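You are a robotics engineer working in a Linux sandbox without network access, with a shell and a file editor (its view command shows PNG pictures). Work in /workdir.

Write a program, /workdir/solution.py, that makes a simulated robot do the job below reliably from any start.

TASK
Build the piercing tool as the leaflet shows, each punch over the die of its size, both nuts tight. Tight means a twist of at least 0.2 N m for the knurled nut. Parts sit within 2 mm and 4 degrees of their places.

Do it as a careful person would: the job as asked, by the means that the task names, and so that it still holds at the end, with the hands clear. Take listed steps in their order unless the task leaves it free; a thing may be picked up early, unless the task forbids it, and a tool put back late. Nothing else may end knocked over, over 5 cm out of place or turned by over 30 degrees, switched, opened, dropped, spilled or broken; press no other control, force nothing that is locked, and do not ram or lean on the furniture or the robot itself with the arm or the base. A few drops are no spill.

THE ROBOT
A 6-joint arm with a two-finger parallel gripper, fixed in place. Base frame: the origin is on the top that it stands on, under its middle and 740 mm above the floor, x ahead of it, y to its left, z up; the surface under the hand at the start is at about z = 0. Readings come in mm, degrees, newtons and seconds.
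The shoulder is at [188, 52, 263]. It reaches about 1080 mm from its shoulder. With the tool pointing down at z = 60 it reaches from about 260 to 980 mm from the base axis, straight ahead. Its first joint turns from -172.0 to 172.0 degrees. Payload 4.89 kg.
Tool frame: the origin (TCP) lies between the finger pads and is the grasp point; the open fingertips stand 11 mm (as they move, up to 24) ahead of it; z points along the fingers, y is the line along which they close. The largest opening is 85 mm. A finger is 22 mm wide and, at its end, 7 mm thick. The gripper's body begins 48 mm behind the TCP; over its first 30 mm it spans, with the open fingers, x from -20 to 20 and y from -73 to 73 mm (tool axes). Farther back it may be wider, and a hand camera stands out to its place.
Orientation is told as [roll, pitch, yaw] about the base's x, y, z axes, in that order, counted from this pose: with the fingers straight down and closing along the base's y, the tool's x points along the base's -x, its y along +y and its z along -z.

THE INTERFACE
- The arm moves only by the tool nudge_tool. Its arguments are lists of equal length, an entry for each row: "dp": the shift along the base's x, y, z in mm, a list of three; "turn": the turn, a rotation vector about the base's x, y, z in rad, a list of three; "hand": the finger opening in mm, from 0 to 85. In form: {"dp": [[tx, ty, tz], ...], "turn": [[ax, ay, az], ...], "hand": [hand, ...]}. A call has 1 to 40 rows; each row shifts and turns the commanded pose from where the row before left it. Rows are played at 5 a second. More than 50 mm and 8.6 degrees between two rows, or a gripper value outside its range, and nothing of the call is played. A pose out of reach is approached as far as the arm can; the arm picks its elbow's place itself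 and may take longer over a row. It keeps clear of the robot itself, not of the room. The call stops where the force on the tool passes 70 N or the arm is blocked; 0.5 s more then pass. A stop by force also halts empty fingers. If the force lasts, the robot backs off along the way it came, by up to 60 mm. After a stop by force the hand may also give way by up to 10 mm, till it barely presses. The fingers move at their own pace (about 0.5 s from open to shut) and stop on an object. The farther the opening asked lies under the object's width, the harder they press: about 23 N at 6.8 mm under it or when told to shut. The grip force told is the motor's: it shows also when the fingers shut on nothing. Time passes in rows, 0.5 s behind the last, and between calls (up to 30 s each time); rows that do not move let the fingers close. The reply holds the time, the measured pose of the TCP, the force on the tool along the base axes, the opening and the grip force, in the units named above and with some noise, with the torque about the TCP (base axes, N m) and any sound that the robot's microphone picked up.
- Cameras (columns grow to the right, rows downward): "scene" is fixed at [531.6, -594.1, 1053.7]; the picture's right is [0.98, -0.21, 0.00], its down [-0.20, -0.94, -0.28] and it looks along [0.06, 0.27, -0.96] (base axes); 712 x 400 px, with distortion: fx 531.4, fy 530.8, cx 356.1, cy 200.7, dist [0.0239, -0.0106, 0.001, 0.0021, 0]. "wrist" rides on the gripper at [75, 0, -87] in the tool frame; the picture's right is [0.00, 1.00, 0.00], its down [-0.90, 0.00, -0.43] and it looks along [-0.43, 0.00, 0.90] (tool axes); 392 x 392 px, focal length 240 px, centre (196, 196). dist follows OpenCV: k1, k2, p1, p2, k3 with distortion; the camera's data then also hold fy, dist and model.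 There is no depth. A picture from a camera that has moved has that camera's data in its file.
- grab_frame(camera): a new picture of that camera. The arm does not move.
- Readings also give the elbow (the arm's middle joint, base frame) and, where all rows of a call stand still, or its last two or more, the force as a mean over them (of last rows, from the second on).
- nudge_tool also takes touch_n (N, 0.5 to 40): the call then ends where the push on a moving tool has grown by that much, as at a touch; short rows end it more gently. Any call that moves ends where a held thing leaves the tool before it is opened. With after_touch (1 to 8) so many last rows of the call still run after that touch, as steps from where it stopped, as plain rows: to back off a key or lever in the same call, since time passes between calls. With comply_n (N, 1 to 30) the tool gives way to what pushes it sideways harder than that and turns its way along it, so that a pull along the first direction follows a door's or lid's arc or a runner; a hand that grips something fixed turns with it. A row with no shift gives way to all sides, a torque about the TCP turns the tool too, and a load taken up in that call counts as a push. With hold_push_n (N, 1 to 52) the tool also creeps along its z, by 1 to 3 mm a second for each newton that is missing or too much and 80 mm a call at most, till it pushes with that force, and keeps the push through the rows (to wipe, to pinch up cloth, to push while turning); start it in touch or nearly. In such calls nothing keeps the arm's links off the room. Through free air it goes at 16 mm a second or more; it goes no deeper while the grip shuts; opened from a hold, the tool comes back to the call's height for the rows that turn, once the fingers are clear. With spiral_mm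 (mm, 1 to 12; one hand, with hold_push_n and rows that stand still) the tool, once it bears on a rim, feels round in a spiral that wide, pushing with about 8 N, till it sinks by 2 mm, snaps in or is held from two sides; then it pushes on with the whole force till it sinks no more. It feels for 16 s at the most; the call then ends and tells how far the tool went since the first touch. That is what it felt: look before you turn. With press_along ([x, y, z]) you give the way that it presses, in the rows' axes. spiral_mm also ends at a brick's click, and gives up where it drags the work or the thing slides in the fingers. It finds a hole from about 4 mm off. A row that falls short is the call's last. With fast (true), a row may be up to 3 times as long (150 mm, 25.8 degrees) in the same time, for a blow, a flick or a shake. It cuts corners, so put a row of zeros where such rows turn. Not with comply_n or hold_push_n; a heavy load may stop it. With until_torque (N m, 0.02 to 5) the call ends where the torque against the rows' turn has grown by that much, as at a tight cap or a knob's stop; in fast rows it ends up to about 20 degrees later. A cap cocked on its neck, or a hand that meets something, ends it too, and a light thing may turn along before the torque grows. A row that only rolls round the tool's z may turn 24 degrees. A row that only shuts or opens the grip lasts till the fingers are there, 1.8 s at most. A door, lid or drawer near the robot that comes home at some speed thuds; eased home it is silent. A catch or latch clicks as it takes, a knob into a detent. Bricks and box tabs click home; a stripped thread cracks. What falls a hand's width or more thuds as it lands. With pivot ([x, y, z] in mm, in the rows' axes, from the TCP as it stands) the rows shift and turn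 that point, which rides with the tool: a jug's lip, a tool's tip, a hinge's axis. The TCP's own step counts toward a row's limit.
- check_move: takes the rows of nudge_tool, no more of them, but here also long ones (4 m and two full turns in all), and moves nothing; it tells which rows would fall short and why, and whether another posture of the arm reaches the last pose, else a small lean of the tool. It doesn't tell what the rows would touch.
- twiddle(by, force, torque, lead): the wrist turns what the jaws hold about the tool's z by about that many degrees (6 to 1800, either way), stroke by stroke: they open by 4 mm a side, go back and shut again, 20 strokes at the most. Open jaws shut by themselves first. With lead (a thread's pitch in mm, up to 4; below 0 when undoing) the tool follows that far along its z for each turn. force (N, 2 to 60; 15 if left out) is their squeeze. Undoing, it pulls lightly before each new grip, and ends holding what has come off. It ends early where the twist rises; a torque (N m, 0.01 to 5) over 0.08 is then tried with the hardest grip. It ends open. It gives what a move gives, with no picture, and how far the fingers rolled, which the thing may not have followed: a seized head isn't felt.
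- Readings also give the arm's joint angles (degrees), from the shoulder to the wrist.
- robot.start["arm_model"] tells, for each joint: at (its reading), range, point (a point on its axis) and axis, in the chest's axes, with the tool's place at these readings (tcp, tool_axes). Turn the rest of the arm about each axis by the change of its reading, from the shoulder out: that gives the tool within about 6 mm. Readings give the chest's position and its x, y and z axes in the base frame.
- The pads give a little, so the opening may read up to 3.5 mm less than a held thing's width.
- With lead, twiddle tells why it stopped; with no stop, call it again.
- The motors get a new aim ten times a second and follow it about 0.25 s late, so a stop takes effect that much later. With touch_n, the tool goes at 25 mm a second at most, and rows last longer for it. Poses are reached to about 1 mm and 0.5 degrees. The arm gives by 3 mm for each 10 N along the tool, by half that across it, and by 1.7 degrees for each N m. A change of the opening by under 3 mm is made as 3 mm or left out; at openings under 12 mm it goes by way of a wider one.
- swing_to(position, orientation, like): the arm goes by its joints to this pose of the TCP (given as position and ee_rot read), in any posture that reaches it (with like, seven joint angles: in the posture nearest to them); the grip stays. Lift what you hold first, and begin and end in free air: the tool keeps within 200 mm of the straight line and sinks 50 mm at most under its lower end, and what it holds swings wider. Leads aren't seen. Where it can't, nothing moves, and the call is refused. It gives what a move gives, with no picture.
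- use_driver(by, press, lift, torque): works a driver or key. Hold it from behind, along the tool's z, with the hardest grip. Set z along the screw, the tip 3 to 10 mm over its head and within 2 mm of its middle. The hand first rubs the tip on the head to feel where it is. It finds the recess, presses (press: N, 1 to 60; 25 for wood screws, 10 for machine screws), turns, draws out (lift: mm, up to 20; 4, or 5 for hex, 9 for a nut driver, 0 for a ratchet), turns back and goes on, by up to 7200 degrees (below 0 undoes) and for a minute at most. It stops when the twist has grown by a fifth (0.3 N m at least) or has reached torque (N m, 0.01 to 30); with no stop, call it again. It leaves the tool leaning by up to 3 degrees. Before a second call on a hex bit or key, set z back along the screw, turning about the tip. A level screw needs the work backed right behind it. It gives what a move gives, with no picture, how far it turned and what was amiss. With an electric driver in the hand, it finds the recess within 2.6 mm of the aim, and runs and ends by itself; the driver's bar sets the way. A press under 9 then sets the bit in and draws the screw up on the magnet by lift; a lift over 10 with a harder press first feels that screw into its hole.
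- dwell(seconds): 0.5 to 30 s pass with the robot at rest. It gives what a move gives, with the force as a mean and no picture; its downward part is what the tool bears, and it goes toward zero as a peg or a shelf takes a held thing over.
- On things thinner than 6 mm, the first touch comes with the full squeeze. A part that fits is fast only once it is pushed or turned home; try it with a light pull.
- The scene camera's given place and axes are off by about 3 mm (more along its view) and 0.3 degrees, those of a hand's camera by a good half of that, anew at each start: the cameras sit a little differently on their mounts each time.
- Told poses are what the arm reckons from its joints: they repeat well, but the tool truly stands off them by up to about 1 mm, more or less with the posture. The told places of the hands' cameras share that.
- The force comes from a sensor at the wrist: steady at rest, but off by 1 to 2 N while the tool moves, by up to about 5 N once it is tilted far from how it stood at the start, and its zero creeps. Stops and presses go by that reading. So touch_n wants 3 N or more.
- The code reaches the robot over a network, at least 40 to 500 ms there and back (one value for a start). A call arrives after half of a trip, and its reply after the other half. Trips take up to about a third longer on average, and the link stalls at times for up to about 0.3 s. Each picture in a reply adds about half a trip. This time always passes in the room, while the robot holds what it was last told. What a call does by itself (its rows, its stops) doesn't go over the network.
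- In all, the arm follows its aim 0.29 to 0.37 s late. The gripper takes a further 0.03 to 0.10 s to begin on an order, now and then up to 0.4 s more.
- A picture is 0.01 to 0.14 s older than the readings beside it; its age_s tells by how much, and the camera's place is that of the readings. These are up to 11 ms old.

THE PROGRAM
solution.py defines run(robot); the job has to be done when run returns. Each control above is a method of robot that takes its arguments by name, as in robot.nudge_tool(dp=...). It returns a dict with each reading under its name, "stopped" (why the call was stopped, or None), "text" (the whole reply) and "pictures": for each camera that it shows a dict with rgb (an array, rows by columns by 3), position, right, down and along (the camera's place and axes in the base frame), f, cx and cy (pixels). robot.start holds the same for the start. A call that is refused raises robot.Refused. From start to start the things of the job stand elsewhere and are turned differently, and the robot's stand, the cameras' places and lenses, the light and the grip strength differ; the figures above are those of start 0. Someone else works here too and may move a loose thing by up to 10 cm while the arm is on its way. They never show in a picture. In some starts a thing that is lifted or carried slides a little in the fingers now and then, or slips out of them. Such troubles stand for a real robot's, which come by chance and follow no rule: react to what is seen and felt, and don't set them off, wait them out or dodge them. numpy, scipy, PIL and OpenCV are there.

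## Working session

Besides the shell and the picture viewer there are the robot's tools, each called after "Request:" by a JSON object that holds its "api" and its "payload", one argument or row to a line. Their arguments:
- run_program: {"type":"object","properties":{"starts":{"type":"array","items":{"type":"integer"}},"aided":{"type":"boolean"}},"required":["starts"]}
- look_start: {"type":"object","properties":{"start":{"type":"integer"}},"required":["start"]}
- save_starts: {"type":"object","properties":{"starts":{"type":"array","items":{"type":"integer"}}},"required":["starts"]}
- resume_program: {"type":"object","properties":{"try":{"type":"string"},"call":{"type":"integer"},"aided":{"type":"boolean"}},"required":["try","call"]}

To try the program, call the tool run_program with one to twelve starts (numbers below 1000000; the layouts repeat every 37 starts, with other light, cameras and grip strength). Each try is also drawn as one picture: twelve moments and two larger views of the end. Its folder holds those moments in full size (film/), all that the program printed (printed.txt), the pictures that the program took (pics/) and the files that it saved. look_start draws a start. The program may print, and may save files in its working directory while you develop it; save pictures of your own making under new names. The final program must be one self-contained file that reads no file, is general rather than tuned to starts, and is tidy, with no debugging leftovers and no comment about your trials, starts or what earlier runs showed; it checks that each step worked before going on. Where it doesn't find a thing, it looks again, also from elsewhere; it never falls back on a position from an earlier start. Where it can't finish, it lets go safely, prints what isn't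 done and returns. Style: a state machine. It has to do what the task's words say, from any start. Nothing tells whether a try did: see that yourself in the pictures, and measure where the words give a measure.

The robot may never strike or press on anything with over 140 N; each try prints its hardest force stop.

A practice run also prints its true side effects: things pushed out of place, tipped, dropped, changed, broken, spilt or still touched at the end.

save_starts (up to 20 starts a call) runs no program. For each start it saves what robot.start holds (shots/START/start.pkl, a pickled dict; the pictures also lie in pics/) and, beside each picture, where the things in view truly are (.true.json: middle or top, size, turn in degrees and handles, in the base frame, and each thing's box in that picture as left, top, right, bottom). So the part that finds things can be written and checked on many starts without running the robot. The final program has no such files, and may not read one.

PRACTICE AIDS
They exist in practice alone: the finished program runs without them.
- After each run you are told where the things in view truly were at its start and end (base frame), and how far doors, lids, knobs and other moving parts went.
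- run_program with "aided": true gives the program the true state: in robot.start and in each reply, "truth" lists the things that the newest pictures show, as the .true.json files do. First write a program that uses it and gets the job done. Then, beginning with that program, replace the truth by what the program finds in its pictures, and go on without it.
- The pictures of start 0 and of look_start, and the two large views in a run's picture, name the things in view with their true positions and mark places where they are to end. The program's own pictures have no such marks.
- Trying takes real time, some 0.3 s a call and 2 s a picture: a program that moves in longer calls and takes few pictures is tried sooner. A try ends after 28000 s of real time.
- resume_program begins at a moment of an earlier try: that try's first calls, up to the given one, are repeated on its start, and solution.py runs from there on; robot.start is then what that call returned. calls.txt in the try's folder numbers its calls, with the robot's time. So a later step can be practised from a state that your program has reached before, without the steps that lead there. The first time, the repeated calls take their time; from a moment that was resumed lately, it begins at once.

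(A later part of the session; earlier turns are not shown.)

```bash
cd /workdir && cat src/a_head.py && cat src/f_job.py
```

```text
"""Build the piercing tool as its leaflet shows.

The program is a state machine (class Job).  It surveys the bench, calibrates
the hand camera on the bolster and then, for each part in the leaflet's order,
finds it, picks it up, seats it and checks it with a picture.

Lengths are in mm and forces in N.  Poses are 4 x 4 matrices in the base frame.
The frame of a part lies in the middle of its underside, with z up.
"""
import re
from dataclasses import dataclass
from functools import lru_cache

import cv2
import numpy as np
from scipy.spatial.transform import Rotation

UP = np.array([0.0, 0.0, 1.0])
ALL_ROUND = tuple(range(0, 360, 15))


# ---------------------------------------------------------------- geometry

def unit(v):
    v = np.asarray(v, float)
    return v / np.maximum(np.linalg.norm(v, axis=-1, keepdims=True), 1e-12)


def frame(axes=np.eye(3), origin=(0, 0, 0)):
    pose = np.eye(4)
    pose[:3, :3], pose[:3, 3] = axes, origin
    return pose


def shift(x=0.0, y=0.0, z=0.0):
    return frame(origin=(x, y, z))


def turn(axis, degrees):
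    return frame(Rotation.from_euler(axis, degrees, degrees=True).as_matrix())


def twist(motion):
    """The pose for a shift (first three numbers) and a rotation vector."""
    return frame(cv2.Rodrigues(np.array(motion[3:], float))[0], motion[:3])


def inverse(pose):
    return frame(pose[:3, :3].T, -pose[:3, :3].T @ pose[:3, 3])


def apply(pose, points):
    return np.asarray(points, float) @ pose[:3, :3].T + pose[:3, 3]


def moved(pose, offset):
    return frame(pose[:3, :3], pose[:3, 3] + offset)


def spun(pose, spins):
    return np.array([pose @ turn("z", spin) for spin in spins])


def angle(a, b):
    """Degrees between two directions."""
    return float(np.degrees(np.arccos(np.clip(unit(a) @ unit(b), -1, 1))))


def apart(a, b):
    return float(np.linalg.norm(a[:3, 3] - b[:3, 3]))


def swing(a, b):
    """The shortest rotation that takes direction a to direction b."""
    return twist(np.r_[0, 0, 0, unit(np.cross(a, b)) * np.radians(angle(a, b))])


def ramp(value, low, high):
    return np.clip((value - low) / (high - low), 0, 1)


class Solid:
    """A box, or a cylinder along z, centred in its frame."""

    def __init__(self, pose, half, round_=False):
        self.pose, self.half, self.round = pose, np.array(half, float), round_
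        self.ball = np.append(pose[:3, 3], np.sqrt(self.half @ self.half))

    @classmethod
    def box(cls, x, y, z):
        low, high = np.sort(np.array([x, y, z], float)).T
        return cls(frame(origin=(low + high) / 2), (high - low) / 2)

    @classmethod
    def rod(cls, radius, foot, top, x=0.0, y=0.0):
        return cls(shift(x, y, (foot + top) / 2), (radius, radius, (top - foot) / 2), True)

    def at(self, pose):
        return Solid(pose @ self.pose, self.half, self.round)

    def hull(self, grow=0.0):
        """Points whose convex hull is the solid."""
        a = np.radians(np.arange(0, 360, 30))
        rim = np.c_[np.cos(a), np.sin(a)] if self.round else [(1, 1), (1, -1), (-1, 1), (-1, -1)]
        points = np.array([(x, y, z) for x, y in rim for z in (-1, 1)])
        return apply(self.pose, points * (self.half + grow))

    def distance(self, points):
        q = np.abs((points - self.pose[:3, 3]) @ self.pose[:3, :3])
        if self.round:
            q = np.stack([np.hypot(q[..., 0], q[..., 1]), q[..., 2]], -1) - self.half[1:]
        else:
            q = q - self.half
        return np.linalg.norm(np.maximum(q, 0), axis=-1) + np.minimum(q.max(-1), 0)

    def hides(self, points, eye, grow=0.0):
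        """Which of the points lie behind the solid, seen from the eye."""
        half = self.half + grow
        start, ray = (eye - self.pose[:3, 3]) @ self.pose[:3, :3], (points - eye) @ self.pose[:3, :3]
        ray[np.abs(ray) < 1e-9] = 1e-9
        a, b = (-half - start) / ray, (half - start) / ray
        enter = np.maximum(np.minimum(a, b).max(1), 0)
        leave = np.minimum(np.maximum(a, b).min(1), 1)
        hit = enter < leave
        if self.round:
            nearest = -(ray[:, :2] @ start[:2]) / (ray[:, :2] ** 2).sum(1)
            t = np.minimum(np.maximum(nearest, enter), leave)
            hit &= np.linalg.norm(start[:2] + t[:, None] * ray[:, :2], axis=1) < half[0]
        return hit


def placed(solids, pose):
    return [solid.at(pose) for solid in solids]


@lru_cache(None)
def circle(radius, z, x=0.0, spacing=1.5):
    """Points and tangents of a level circle."""
    a = np.linspace(0, 2 * np.pi, max(14, int(2 * np.pi * radius / spacing)), endpoint=False)
    return (np.c_[x + radius * np.cos(a), radius * np.sin(a), np.full(len(a), z)],
            np.c_[-np.sin(a), np.cos(a), np.zeros(len(a))])


def line(a, b, spacing=3.0):
    """Points and tangents of a straight edge, short of its corners."""
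    a, b = np.array(a, float), np.array(b, float)
    count = max(2, int(np.linalg.norm(b - a) / spacing))
    t = (np.arange(count) + 1) / (count + 1)
    return a + t[:, None] * (b - a), np.tile(unit(b - a), (count, 1))


def flanks(radius, foot, top, eye, x=0.0):
    """The two outlines of an upright cylinder, seen from the eye."""
    spread = np.arccos(min(radius / max(np.hypot(eye[0] - x, eye[1]), 1e-6), 1))
    sides = np.arctan2(eye[1], eye[0] - x) + np.array([spread, -spread])
    spots = np.c_[x + radius * np.cos(sides), radius * np.sin(sides)]
    spacing = 2.0 / max(np.hypot(eye[0] - x, eye[1]) / np.linalg.norm(eye), 0.05)
    return [line((*spot, foot), (*spot, top), spacing) for spot in spots]


@lru_cache(None)
def rectangle(x, y, z):
    corners = [(x[0], y[0], z), (x[1], y[0], z), (x[1], y[1], z), (x[0], y[1], z)]
    return tuple(line(a, b) for a, b in zip(corners, corners[1:] + corners[:1]))


# ---------------------------------------------------------------- the parts

class Turned:
    """A round part: a stack of (radius, foot, top) sections, perhaps bored.

    The fingers take it by its last section.  Its holds are the heights down to
    which they may reach, best first.  Its twins are the turns that leave it
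    unchanged, its falls the poses in which it comes to lie (or to lean, tipped
    by so many degrees), its rests those in which it can be set down.  Its
    footprint and margin are those of it lying.
    """

    def __init__(self, name, finish, sections, holds, bore=0.0, chamfer=0.0, tipped=None):
        self.name, self.finish, self.sections, self.holds = name, finish, sections, holds
        self.bore, self.chamfer = bore, chamfer
        self.radius, self.neck, self.height = sections[-1]
        self.width = 2 * self.radius
        self.solids = [Solid.rod(*section) for section in sections]
        self.opaque = [Solid.rod(r, foot + chamfer, top - chamfer) for r, foot, top in sections]
        self.flipped = shift(z=self.height) @ turn("y", 180)
        self.twins = np.vstack([spun(way, ALL_ROUND) for way in (np.eye(4), self.flipped)[:1 if self.neck else 2]])
        half, stem = self.height / 2, self.radius - sections[0][0]
        droop = np.degrees(np.arctan2(stem, self.neck)) if self.neck > half else 0.0
        self.lying = shift(self.neck - half, 0, self.radius) @ turn("y", 90 - droop) @ shift(z=-self.neck)
        self.falls = [self.lying]
        self.rests = [np.eye(4), *spun(self.lying, (0, 180))]
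        if tipped:
            edge = shift(sections[0][0])
            self.falls.append(shift(-4) @ turn("y", tipped) @ inverse(edge))
        self.footprint = [(foot - half, top - half, -r, r) for r, foot, top in sections]
        self.margin = [(-half - 7, half + 7, -self.radius - 7, self.radius + 7)]

    def edges(self, eye):
        curves = [circle(self.radius - self.chamfer, self.height)] if self.chamfer else []
        for radius, foot, top in self.sections:
            curves += flanks(radius, foot + self.chamfer, top - self.chamfer, eye)
            curves += [circle(radius, foot + self.chamfer), circle(radius, top - self.chamfer)]
        if self.bore:
            curves += [circle(self.bore, 0), circle(self.bore, self.height)]
        return curves

    def crown(self, up):
        """Curves on the surface that faces up, where the finish shows best."""
        if abs(up[2]) > 0.7:
            radius, z = (self.radius, self.height) if up[2] > 0 else (self.sections[0][0], 0.0)
            return [circle((radius + self.bore) / 2 if self.bore else radius / 4, z)]
        ways = [apply(turn("z", spin), unit(up * (1, 1, 0))) for spin in range(-40, 41, 20)]
        return [line(radius * way + foot * UP, radius * way + top * UP, 2.0)
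                for radius, foot, top in self.sections for way in ways]


class Coil(Turned):
    """A spring of round wire: its outlines lie short of its ends by the chamfer, and from the side it is ribbed."""

    def edges(self, eye):
        ends = self.chamfer, self.height - self.chamfer
        curves = flanks(self.radius, *ends, eye) + [circle(r, z) for r in (self.radius, self.bore) for z in ends]
        for z in np.arange(6.0, self.height - 5, 2.0):
            points, tangents = circle(self.radius, z)
            facing = (unit(eye - points) * np.cross(tangents, UP)).sum(1) > 0.7
            curves.append((points[facing], tangents[facing]))
        return curves


class Plate:
    """A flat part with (x, diameter) holes and studs along its middle line.

    Seen from above it fills its footprint and leaves its margin bare.
    """

    holds, rests, bevel = (2.0, 4.0, 5.5), [np.eye(4)], 0.2

    def __init__(self, name, finish, size, holes=(), studs=(), flange=0.0):
        self.name, self.finish, self.holes, self.studs = name, finish, holes, studs
        self.length, self.width, self.height = size
        self.twins = spun(np.eye(4), (0, 180) if all((-x, d) in holes for x, d in holes) else (0,))
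        x, y = self.length / 2, self.width / 2
        self.footprint, self.margin = [(-x, x, -y, y)], [(-x - 12, x + 12, -y - 12, y + 12)]
        self.solids = [Solid.box((-x, x), (-y, y), (0, self.height))]
        self.solids += [Solid.rod(STUD_RADIUS, self.height, STUD_TOP, at) for at in studs]
        self.solids += [Solid.box((-x - flange, x + flange), (-y, y), (0, 5))] if flange else []
        self.opaque = self.solids

    def edges(self, eye):
        x, y = self.length / 2 - self.bevel, self.width / 2 - self.bevel
        curves = list(rectangle((-x, x), (-y, y), self.height))
        curves += [circle(d / 2, self.height, at, 2.0) for at, d in self.holes]
        for at in self.studs:
            curves += flanks(STUD_RADIUS, self.height, STUD_TOP, eye, at)
        return curves

    def crown(self, up):
        x, y = self.length / 2 - 4, self.width / 2 - 4
        return rectangle((-x, x), (-y, y), self.height)


class Rails:
    """The two bars on which plates are laid out."""

    name, finish, height = "rails", "cream", 10.0
    footprint = [(-145, 145, y - 6, y + 6) for y in (-54, 54)]
    margin = [(-160, 160, y - 18, y + 18) for y in (-54, 54)]
    solids = opaque = [Solid.box(bar[:2], bar[2:], (0, 10)) for bar in footprint]

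    def edges(self, eye):
        return [edge for bar in self.footprint for edge in rectangle(bar[:2], bar[2:], self.height)]


class Leaflet:
    """The leaning board; its frame lies in the middle of its lower edge."""

    name, finish, height = "leaflet", "print", 2.0
    board = shift(z=4) @ turn("x", 60.8)
    footprint = [(-210, 210, 0, 40)]
    margin = [(-250, 250, -20, 0), (-250, -215, 0, 30), (215, 250, 0, 30)]
    solids = opaque = [Solid.box((-210, 210), (0, 297), (-4, 0)).at(board),
                       Solid.box((-210, 210), (3, 193), (0, 2))]

    def edges(self, eye):
        return [(apply(self.board, points), tangents @ self.board[:3, :3].T)
                for points, tangents in rectangle((-210, 210), (0, 297), 0)]


STUD_RADIUS, STUD_TOP = 3.0, 38.0
THREAD_PITCH = 1.0
PILLAR_X = (-72.0, 72.0)
STUD_X = (-46.0, 46.0)
STATION_X = (-23.8, -1.9, 24.1)
SIZES = {"small": 6.0, "medium": 9.0, "large": 12.0}


def tool_holes(pillar, over):
    """Two pillar holes and three stations, each so much wider than its punch."""
    return ([(x, pillar) for x in PILLAR_X]
            + [(x, size + over) for x, size in zip(STATION_X, SIZES.values())])


LEAFLET, RAILS = Leaflet(), Rails()
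HOLDER = Plate("holder", "cream", (210, 36, 26), [(-90, 18), (-45, 18), (0, 14), (45, 8), (90, 11)], flange=13.0)
HOLDER_FLOOR = 4.0
BOLSTER = Plate("bolster", "green", (210, 90, 22), tool_holes(17.0, 9.0))
DIE_PLATE = Plate("die plate", "steel", (180, 46, 9), tool_holes(17.2, 9.4))
STRIPPER = Plate("stripper plate", "yellow", (180, 46, 10), tool_holes(17.2, 1.2))
PUNCH_PLATE = Plate("punch plate", "black", (180, 46, 8), tool_holes(17.2, 1.0), STUD_X)
BACKING = Plate("backing plate", "blue", (122, 40, 10), [(x, 7.4) for x in STUD_X])
PILLAR = Turned("guide pillar", "steel", [(8, 0, 87)], (60, 36), chamfer=2.0)
SPRING = Coil("die spring", "yellow", [(13.3, 0, 30)], (6, 2), bore=8.7, chamfer=3.0)
NUT = Turned("knurled nut", "yellow", [(7, 0, 7.5), (12.35, 7.5, 18)], (7, 2), bore=3.8, chamfer=0.15, tipped=49.0)
BUSHES = [Turned(f"{name} die bush", "steel", [(size / 2 + 4, 0, 17)], (9.5, 1.5), size / 2 + 0.2, 0.85)
          for name, size in SIZES.items()]
PUNCHES = [Turned(f"{name} punch", "steel", [(size / 2, 0, 43), (size / 2 + 3, 43, 53)], (44.8, 42, 33.5), chamfer=0.5)
           for name, size in SIZES.items()]
UNKNOWN = Turned("unknown thing", "steel", [(30, 0, 20)], ())
PLATES = [BACKING, STRIPPER, PUNCH_PLATE, DIE_PLATE]
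TURNED = [PILLAR, SPRING, NUT, *BUSHES, *PUNCHES]


@dataclass
class Seat:
    """A part's place over the bolster: its foot enters at the mouth and ends at z."""

    shape: object
    x: float
    z: float
    mouth: float
    host: object = BOLSTER


PLATE_Z = 70.7
SEATS = [
    *(Seat(PILLAR, x, 4, 22) for x in PILLAR_X),
    *(Seat(bush, x, 14, 22) for bush, x in zip(BUSHES, STATION_X)),
    Seat(DIE_PLATE, 0, 22, 91),
    Seat(STRIPPER, 0, 31, 91),
    *(Seat(SPRING, x, 41, 91) for x in PILLAR_X),
    Seat(PUNCH_PLATE, 0, PLATE_Z, 91),
    *(Seat(punch, x, 35.7, 78.7, PUNCH_PLATE) for punch, x in zip(PUNCHES, STATION_X)),
    Seat(BACKING, 0, 88.7, 109, PUNCH_PLATE),
    *(Seat(NUT, x, 104.8, 109, PUNCH_PLATE) for x in STUD_X),
]


# ---------------------------------------------------------------- the job

SWEEP = [(x, y, 10) for k, x in enumerate((-300, -110, 80, 270, 450)) for y in (-150, 30, 190)[::1 if k % 2 else -1]]
STAGE = [(x, y, 0) for x in range(-200, 340, 20) for y in range(-150, 170, 20)]
AROUND = [(0, 0, 10), (80, 0, 10), (0, 80, 10), (-80, 0, 10), (0, -80, 10)]
PECKS = [[(0, 0), (1, 0), (-1, 0), (0, 1), (0, -1)],
         [(0, 0), (1, 1), (-1, -1), (-1, 1), (1, -1)],
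         [(0, 0), (2, 0), (-2, 0), (0, 2), (0, -2)]]
HIGH = 290.0
AIM_GAP = 20.0
HOME = 3.2
TWISTS = (0.3, 0.26, 0.23)
NUT_HOME = 98.8
PATIENCE = 24


class Job:
    """The state machine: each state is a method that returns the next state."""

    def __init__(self, robot):
        self.arm, self.bench = Arm(robot), Bench()
< truncated lines 370-562 >
...udged(BOLSTER, self.bolster.pose, self.views, ()).score < 0.55:
            raise Setback("the views of the bolster do not agree")
        return self.begin(self.survey)

    def survey(self):
        bench, middle = self.bench, apply(self.bolster.pose, (70, 30, 0))
        self.views += filter(None, (self.look_at(apply(self.bolster.pose, spot), 290, 110) for spot in SWEEP))
        for shape in (HOLDER, RAILS):
            bench.fixtures += filter(None, [find_fixture(shape, self.views, middle, 560, bench.solids())])
        bench.update(self.views, middle, 560)
        return self.next_part

    # Fetching a part

    def next_part(self):
        if len(self.bench.built) > len(SEATS):
            return self.begin(self.tighten)
        self.tried, self.spots, self.bench.sought, self.bench.mistaken = [], [], self.seat.shape, []
        return self.begin(self.approach)

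    def approach(self):
        """Choose the best grip on a part of the wanted kind, and take the hand over it."""
        def cost(option):
            grip, part = option
            before = sum(apart(tool, grip.tool) < 15 and abs(tool[:3, 1] @ grip.tool[:3, 1]) > 0.9
                         for tool in self.tried)
            return grip.cost + 4 * before - 10 * min(part.score, 0.6) - 100 * bench.in_the_way(part)

        arm, bench, self.resume = self.arm, self.bench, self.approach
        parts = bench.candidates(self.seat.shape)
        if not parts:
            return self.search
        options = [(grip, part) for part in parts
                   for grip in grips(part, self.seat_pose, bench.solids(part), arm.roll)]
        for grip, part in sorted(options, key=cost)[:40]:
            arm.hand = grip.opening
            above = hover(grip.tool, grip.opening, part.ceiling, bench.solids())
            if arm.travel([above], bench.solids(), (), [grip.tool]) is not None:
                self.part, self.grip = part, grip
                return self.sight
        self.part, self.spots = best(parts), []
        if bench.doubts(self.part) % 2:
            return self.drag
        self.give_over(self.part)
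        raise Setback(f"the {self.seat.shape.name} is out of reach")

    def sight(self):
        """Look at the part from over it, and set the grip by what is seen."""
        def change(tool):
            return max(apart(tool, grip.tool) / 10, angle(tool[:3, 2], grip.tool[:3, 2]) / 7,
                       angle(tool[:3, 1], grip.tool[:3, 1]) / 20)

        bench, grip, shape = self.bench, self.grip, self.part.shape
        bench.update([self.arm.look()], self.part.middle, 60, astray=self.setbacks > 0)
        in_part = inverse(self.part.pose) @ grip.tool
        for part in bench.candidates(shape):
            tool = min(part.pose @ shape.twins @ in_part, key=change)
            if change(tool) < 1 and np.isfinite(drawbacks(tool, grip.opening, bench.solids())[0]):
                self.part, grip.tool = part, tool
                return self.pick
        if not any(np.linalg.norm(part.middle - self.part.middle) < 12 for part in bench.candidates(shape)):
            self.give_over(self.part)
        self.tried.append(grip.tool)
        raise Setback(f"the {shape.name} is not as it was")

    def search(self):
        """Look for the part where it was last seen, round that spot and then all over the bench."""
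        bench, shape = self.bench, self.seat.shape
        if not self.spots:
            centre = self.last_seen.get(shape, self.bolster.middle) * (1, 1, 0)
            sweep = sorted(apply(self.bolster.pose, SWEEP), key=lambda spot: np.linalg.norm(spot - centre))
            self.spots = [*centre + AROUND, *sweep]
        spot = self.spots.pop(0)
        roll = (67 * self.setbacks + 40 * len(self.spots)) % 280 - 140 if self.setbacks > 3 else None
        view = self.look_at(spot, 270, 110, roll)
        if view:
            bench.update([view], spot, 140, astray=True)
        found = len(bench.candidates(shape))
        if found >= bench.wanted(shape) or found and len(self.spots) <= len(SWEEP):
            return self.approach
        if view and self.sitting(self.seat_pose, view):
            self.resume, self.place = self.check, self.seat_pose
            return self.check
        if not self.spots:
            self.setbacks += 4
            raise Setback(f"the {shape.name} is not to be seen")
        return self.search

    def drag(self):
        """Slide a part that leaves no room for a proper grip into the open."""
        arm, part, obstacles = self.arm, self.part, self.bench.solids(self.part)
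        self.give_over(part)
        arm.hand = opening = part.shape.height + WIDE if by_ends(part) else max(part.shape.width - 30, 0)
        options = [(tool, step) for step in escapes(part, obstacles, self.bolster.middle)[:8]
                   for tool in drags(part, opening, step, obstacles, arm.roll)[:3]]
        tool, step = options[self.hover_over([tool for tool, _ in options], part.ceiling)]
        self.last_seen[part.shape] = part.middle + step
        arm.go(straight(arm.pose, moved(tool, 7 * UP)), touch_n=6)
        touched = arm.play([-1.2 * UP] * (5 if by_ends(part) else 9), touch_n=4)
        if by_ends(part):
            arm.set_hand(part.shape.height - 12, rest=4)
            arm.play([step / 10] * 10, rest=1, touch_n=10)
            arm.set_hand(opening)
        elif touched:
            arm.play([step / 30] * 30, rest=2, hold_push_n=18)
        self.lift(DRAW)
        self.setbacks += 1
        return self.search

    def pick(self):
        arm, grip, shape = self.arm, self.grip, self.part.shape
        near = moved(grip.tool, DRAW * UP)
        self.tried.append(grip.tool)
        arm.go([*straight(arm.pose, near), *straight(near, grip.tool)], touch_n=6)
        arm.set_hand(shape.width - 12, rest=4)
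        if not self.gripping(shape):
            arm.set_hand(max(arm.opening + NARROW, grip.opening))
            self.bench.mistaken.append(self.part.middle)
            raise Setback(f"the fingers missed the {shape.name}")
        off = apply(inverse(grip.tool), arm.pose[:3, 3]) * (1, 0, 1)
        self.held, self.misses, self.spots = Thing(shape, moved(grip.held, -off), self.part.score), 0, []
        self.bench.loose.remove(self.part)
        self.tried.pop()
        self.lift(DRAW)
        return self.aim if grip.direct else self.stage

    def stage(self):
        """Set the part down on a bare spot, where it can be taken with a better grip."""
        arm, obstacles, shape = self.arm, self.bench.solids(), self.held.shape
        spots = bare_spots(apply(self.bolster.pose, STAGE), shape, obstacles, arm.pose)
        self.carry(layings(self.held, spots, self.seat_pose, obstacles, arm.roll), [TRAVEL_GAP * UP])
        self.held = in_hand(self.held, arm.pose, arm.look(), self.misses > 0)
        if placings(self.held, [self.place], obstacles):
            self.poise(self.place, 35)
        if self.lower(self.place, 4) > 6 and self.held.score > SITS and self.misses <= len(PECKS):
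            self.bench.fixtures.append(Thing(UNKNOWN, shift(*self.carried.middle[:2])))
            self.misses = len(PECKS) + 1
            raise Setback("the spot is not bare")
        self.bench.loose.append(Thing(shape, self.place, FOUND))
        self.let_go()
        self.setbacks += 1
        return self.approach

    # Seating it

    def aim(self):
        """Hold the part over its seat, or a plate beside it, and see how both of them lie."""
        arm, seat, before = self.arm, self.seat, self.held
        places = [place for place, _ in placings(before, self.seat_pose @ seat.shape.twins, self.bench.solids(), arm.roll)]
        if not places or self.misses >= len(PECKS):
            return self.stage
        aside = (-60, 60, 0) if isinstance(seat.shape, Plate) else (0,)
        self.carry(places, [y * self.bolster.pose[:3, 1] + (seat.mouth + AIM_GAP - seat.z) * UP for y in aside])
        view, twin = arm.look(), inverse(self.seat_pose) @ self.place
        if not self.gripping(seat.shape):
            raise Setback(f"the {seat.shape.name} left the hand")
        self.held = in_hand(before, arm.pose, view, self.misses > 0)
        self.refit_host(view, self.carried.solids)
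        self.place = self.seat_pose @ twin
        if self.held.score < LOST or angle(self.held.pose[:3, 2], before.pose[:3, 2]) > 6 or not placings(
                self.held, [self.place], self.bench.solids()):
            self.misses += 1
            return self.aim
        return self.insert

    def insert(self):
        """Lower the part into its seat; where it catches, try again a little to the side."""
        arm, seat = self.arm, self.seat
        across = unit(arm.pose[:3, 1] * (1, 1, 0))
        self.poise(self.place, seat.mouth + 3 - seat.z)
        for count, (x, y) in enumerate(PECKS[self.misses]):
            place = moved(self.place, x * np.cross(across, UP) + y * across)
            if count:
                arm.play([4 * UP, (place - self.carried.pose)[:3, 3] * (1, 1, 0)], rest=2)
            if self.lower(place, 7 if count else 7 + 4 * self.misses) < min(HOME, (seat.mouth - seat.z) / 3):
                return self.release
        self.misses += 1
        raise Setback(f"the {seat.shape.name} does not go home")

    def release(self):
        self.resume, self.felt_home = self.check, True
        self.let_go()
        return self.check

    def check(self):
        """See that the part sits in its seat; if it doesn't, it has to be found again."""
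        bench, shape = self.bench, self.seat.shape
        for distance in (None, 240):
            view = self.look_at(self.place[:3, 3], distance) if distance else self.arm.look()
            seen = view and self.sitting(self.place, view)
            if seen:
                self.refit_host(view, seen.solids)
                bench.built.append(Thing(shape, frame(self.seat_pose[:3, :3], seen.pose[:3, 3]), seen.score))
                self.felt_home = False
                return self.begin(self.run_down) if shape is NUT else self.next_part
        self.resume, self.felt_home = self.search, False
        raise Setback(f"the {shape.name} is not in its seat")

    # The nuts

    def screw(self, nut, degrees, torque):
        """Turn a nut on its stud by up to so much; tell the twist that it came up against, if any."""
        arm, bench = self.arm, self.bench
        arm.hand = NUT.width + WIDE
        tools = nut.pose @ NUT.twins @ grip_frame(NUT, NUT.holds[0], 0)
        costs = drawbacks(tools, arm.hand, bench.solids(), arm.roll)
        tools = np.roll(tools[np.argsort(costs)[:np.isfinite(costs).sum()]], -3 * self.setbacks, 0)
        index = self.hover_over(tools, nut.ceiling + 15)
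        seen = located(nut, [arm.look()], ON_STUD, bench.solids(nut))
        if seen.score < SITS:
            raise Setback("the nut is not to be seen on its stud")
        arm.go(straight(arm.pose, moved(tools[index], seen.middle - nut.middle)), touch_n=6)
        turned, twist, play = 0.0, 0.0, max(seen.pose[2, 3] - self.bolster.pose[2, 3] - NUT_HOME, 0)
        while degrees - turned > 20 and not twist:
            rolled, twist = arm.twiddle(min(degrees - turned, 1800), THREAD_PITCH, torque)
            turned += max(rolled, 20)
            nut.pose = moved(seen.pose, -min(turned / 360 * THREAD_PITCH, play) * UP)
        self.lift(DRAW)
        return twist

    def run_down(self):
        """Screw the nut nearly home; tightened alone, it would tip the backing plate."""
        nut = self.bench.built[-1]
        self.screw(nut, (nut.pose[2, 3] - self.bolster.pose[2, 3] - NUT_HOME - 0.7) / THREAD_PITCH * 360, TWISTS[0])
        self.slack_nuts = [thing for thing in self.bench.built if thing.shape is NUT] * 2
        return self.next_part

    def tighten(self):
        """Tighten the nuts by turns, twice each; where the fingers slip, ask for a twist that they can show."""
        nut = self.slack_nuts[-1]
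        twist = self.screw(nut, 720, TWISTS[min(self.setbacks, len(TWISTS) - 1)])
        if twist < TWISTS[-1] or nut.pose[2, 3] - self.bolster.pose[2, 3] > NUT_HOME + 2:
            raise Setback("the nut is not tight yet")
        self.slack_nuts.pop()
        return self.begin(self.tighten if self.slack_nuts else self.square)

    def square(self):
        """Tightening twists the upper plates on the pillars; turn them back in line with the bolster."""
        arm, bench = self.arm, self.bench
        plate = next(thing for thing in bench.built if thing.shape is PUNCH_PLATE)
        view = self.look_at(plate.middle, 210)
        for thing in (self.bolster, plate) if view else ():
            thing.pose = fit(thing.shape, thing.pose, [view], LEVEL, bench.solids(thing))
        true = self.bolster.pose @ shift(z=PLATE_Z)
        ends = [(x, 0, 0) for x in PILLAR_X]
        if np.abs(apply(plate.pose, ends) - apply(true, ends))[:, :2].max() < 0.9 or self.setbacks > 2:
            return self.finish
        grips = spun(np.eye(4), (0, 180)) @ grip_frame(PUNCH_PLATE, PUNCH_PLATE.holds[0], 0)
        arm.hand = PUNCH_PLATE.width + WIDE
        grip = grips[self.hover_over(plate.pose @ grips, bench.built[-1].ceiling)]
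        arm.go(straight(arm.pose, plate.pose @ grip), touch_n=6)
        arm.set_hand(PUNCH_PLATE.width - 12, rest=4)
        for _ in range(2):
            arm.follow(straight(arm.pose, moved(true @ grip, (arm.pose - true @ grip)[2, 3] * UP)), rest=3)
        arm.set_hand(PUNCH_PLATE.width + WIDE)
        self.withdraw(bench.built[-1].ceiling)
        plate.pose = true
        self.setbacks += 1
        return self.square

    # Ending, well or not

    def recover(self):
        """Get the hand clear of the work, and take up the step again."""
        arm = self.arm
        arm.play([], rest=3)
        if not self.held:
            self.withdraw(max((thing.ceiling + 15 for thing in self.bench.loose + self.bench.built
                               if np.linalg.norm((thing.middle - arm.pose[:3, 3])[:2]) < 60), default=0))
            return self.resume
        if self.gripping(self.held.shape):
            self.lift_free()
            return self.aim
        self.resume, self.place = self.check if self.over_seat() else self.search, self.seat_pose
        self.let_go()
        return self.resume

    def finish(self):
        self.withdraw(HIGH)
        print("The piercing tool is built and both nuts are tight.")

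    def give_up(self):
        """Put down what is in the hand, get clear and say what is left to do."""
        left = [seat.shape.name for seat in SEATS[max(len(self.bench.built) - 1, 0):]]
        try:
            if self.held and self.gripping(self.held.shape):
                self.lift_free()
                self.stage()
            self.withdraw(HIGH)
        except Exception as trouble:
            print(f"give_up: {trouble}")
        print("Not done:", ", ".join(left + ["tightening the nuts"]))


def run(robot):
    Job(robot).run()
```

```bash
cd /workdir && sed -n 18,215p src/f_job.py
```

```text
class Job:
    """The state machine: each state is a method that returns the next state."""

    def __init__(self, robot):
        self.arm, self.bench = Arm(robot), Bench()
        self.resume, self.setbacks = self.find_bolster, 0
        self.views = []                 # the pictures of the first look round
        self.part = self.grip = None    # the loose part that is being fetched, and how
        self.tried = []                 # the tool poses at which it was tried before
        self.last_seen = {}             # where to look first for a part of each shape
        self.spots = []                 # what is left of the search that is going on
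        self.held = None                # the part in the hand, in the tool's frame
        self.place = None               # the pose in which it is to be put down
        self.misses = 0                 # how often it failed to go there since it was picked
        self.felt_home = False          # whether it was felt to reach its seat before it was let go
        self.slack_nuts = []            # the nuts that are still to be tightened, the next one last

    def run(self):
        """Whatever cuts a state short, be it a setback or a refused call, leads to recovery and a new try."""
        state = self.find_bolster
        while state and self.setbacks < PATIENCE:
            try:
                state = state()
            except Exception as trouble:
                print(f"{state.__name__}: {trouble}")
                self.setbacks += 1
                state = self.recover
        if state:
            self.give_up()

    def begin(self, state):
        """Go on to a new step, to which later setbacks return."""
        self.resume, self.setbacks = state, 0
        return state

    # What the states share

    @property
    def bolster(self):
        return self.bench.built[0]

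    @property
    def seat(self):
        return SEATS[len(self.bench.built) - 1]

    @property
    def host(self):
        return next(thing for thing in self.bench.built if thing.shape is self.seat.host)

    @property
    def seat_pose(self):
        x, y, _ = apply(self.host.pose, (self.seat.x, 0, self.host.shape.height))
        return frame(self.host.pose[:3, :3], (x, y, self.bolster.pose[2, 3] + self.seat.z))

    @property
    def carried(self):
        """The held part in the base frame."""
        return Thing(self.held.shape, self.arm.pose @ self.held.pose)

    def over_seat(self):
        return np.linalg.norm((self.carried.middle - self.seat_pose[:3, 3])[:2]) < 25

    def gripping(self, shape):
        return self.arm.reading["grip_force"] > 5 and -4 < self.arm.opening - shape.width < 2.5

    def look_at(self, target, distance, floor=TRAVEL_GAP, roll=None):
        """A picture of the target, taken with the empty hand above the floor; None if out of reach."""
        arm, obstacles = self.arm, self.bench.solids()
        arm.hand = OPEN
        poses = vantages(np.array(target, float), distance, arm.roll if roll is None else roll)
        poses = [pose for pose in poses[room(poses, OPEN, obstacles) > 14] if underside(pose, OPEN) > floor]
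        return None if arm.travel(poses[:8], obstacles) is None else arm.look()

    def refit_host(self, view, others=()):
        """Take the host's place from the view, which shares the arm's small errors of the moment."""
        others = [*self.bench.solids(self.host), *others]
        seen = located(self.host, [view], SEATED, others)
        if agreement(seen.shape, seen.pose, view, others)[0] > FOUND:
            self.host.pose = seen.pose

    def sitting(self, place, view):
        """The part that is due, if the view shows it in that place."""
        seen = located(Thing(self.seat.shape, place), [view], SEATED, self.bench.solids())
        need = SITS if self.felt_home else SURE - 0.1 * isinstance(seen.shape, Coil)
        return seen if seen.score > need and apart(seen.pose, place) < 2.5 else None

    def give_over(self, part):
        """The part could not be had where it seemed to be."""
        self.bench.forget(part)
        if not self.spots:
            self.last_seen[part.shape] = part.middle

    def hover_over(self, tools, height):
        """Take the empty hand over the first of the tool poses that can be reached; tell which."""
        arm, obstacles = self.arm, self.bench.solids()
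        index = arm.travel([hover(tool, arm.hand, height, obstacles) for tool in tools], obstacles, (), tools)
        if index is None:
            raise Setback("there is no clear way for the hand")
        return index

    def lift(self, height):
        self.arm.go(straight(self.arm.pose, moved(self.arm.pose, height * UP), DRAW), rest=0)

    def withdraw(self, height):
        """Draw the hand up till it is clear of that height."""
        arm = self.arm
        arm.go(straight(arm.pose, hover(arm.pose, max(arm.hand, arm.opening), height, self.bench.solids())))

    def lift_free(self):
        """Lift the held part off what it rests on, or out of its seat."""
        self.lift(max((self.seat.mouth + AIM_GAP if self.over_seat() else DRAW) - self.carried.floor, 0))

    def carry(self, places, offsets):
        """Take the held part to one of the offsets from the first place that can be reached."""
        options = [(place, offset) for place in places for offset in offsets]
        tools = [place @ inverse(self.held.pose) for place, _ in options]
        goals = [moved(tool, offset) for tool, (_, offset) in zip(tools, options)]
        index = self.arm.travel(goals, self.bench.solids(), load_of(self.held), tools)
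        if index is None:
            self.misses += 1
            raise Setback(f"there is no clear way with the {self.held.shape.name}")
        self.place = options[index][0]

    def descend(self, place, steps, **options):
        """Lower the held part by these steps, steering its foot toward the line over the place."""
        shifts = np.outer(steps, -UP)
        shifts[0, :2] = 0.6 * (place - self.carried.pose)[:2, 3]
        self.arm.play(shifts, **options)
        if not self.gripping(self.held.shape):
            raise Setback(f"the {self.held.shape.name} left the hand")

    def lower(self, place, push):
        """Lower the held part till it bears on something; tell how far above the place that is."""
        heights = [self.carried.pose[2, 3] - place[2, 3]]
        while heights[-1] > -6:
            heights.append(heights[-1] - (1.2 if heights[-1] < 10 or len(heights) < 7 else 5))
        self.descend(place, -np.diff(heights), touch_n=push)
        return self.carried.pose[2, 3] - place[2, 3]

    def poise(self, place, height):
        """Bring the held part over the place, and from there down to that height."""
        arm = self.arm
        tool = place @ inverse(self.held.pose)
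        over = moved(tool, max(arm.pose[2, 3] - tool[2, 3], height + 8) * UP)
        arm.go(straight(arm.pose, over) + straight(over, moved(tool, (height + 5) * UP)), rest=2)
        self.descend(place, [2.5, 2.5], rest=2)

    def let_go(self):
        """Open the hand and draw it up to where it can look at the part."""
        arm, part = self.arm, self.carried
        self.held, self.last_seen[part.shape] = None, part.middle
        arm.set_hand(max(arm.opening, part.shape.width + NARROW))
        self.lift(DRAW)
        arm.hand = part.shape.width + 24
        self.withdraw(part.ceiling + 15)

    # Getting to know the bench

    def find_bolster(self):
        arm = self.arm
        self.bench = Bench()
        arm.go(straight(arm.pose, raised(arm.pose, HIGH + 45, OPEN, ())))
        scene = arm.look("scene")
        centre = scene.along_sight(scene.eye + scene.camera[:3, 2], 0)
        targets = [pose[:3, 3] for pose in find_flat(BOLSTER, Plan([scene], centre, 700, BOLSTER.height, 4.0))]
        targets += [apply(turn("z", bearing), (600, 0, 0)) for bearing in range(-120, 121, 30)]
        for target in targets:
            view = self.look_at(target, 430, HIGH)
            bolster = view and find_fixture(BOLSTER, [view], target, 250)
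            if bolster and bolster.score > FOUND:
                self.bench.built, self.views = [bolster], [scene, view]
                return self.find_leaflet
        raise Setback("the bolster is not to be seen")

    def find_leaflet(self):
        behind = apply(self.bolster.pose, (0, 300, 0))
        for x in (0, -160, 160):
            self.views += filter(None, [self.look_at(apply(self.bolster.pose, (x, 230, 0)), 500, HIGH)])
            guesses = [find_fixture(LEAFLET, [view], behind, 400, self.bolster.solids) for view in self.views]
            leaflet = best(settle(LEAFLET, lined_up(guess, self.views), self.views[1:], (), LEVEL, 10)
                           for guess in guesses if guess and angle(guess.pose[:3, 1], self.bolster.pose[:3, 1]) < 60)
            if leaflet and leaflet.score > 0.55:
                break
        if not leaflet:
            raise Setback("the leaflet is not to be seen")
        self.bench.fixtures = [leaflet]
        return self.calibrate

    def calibrate(self):
        rolls = np.linspace(140, -140, 5) * np.sign(self.arm.roll)
        views = [self.look_at(self.bolster.middle, distance, 100, roll)
                 for distance, roll in zip((230, 280, 230, 280, 230), rolls)]
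        self.views = [view for view in views if view]
        if len(self.views) < 3:
            raise Setback("there are too few views of the bolster")
        guess = settle(BOLSTER, self.bolster.pose, self.views, (), LEVEL, 6)
        self.bolster.pose, self.arm.mount = calibrate(self.views, guess.pose)
```

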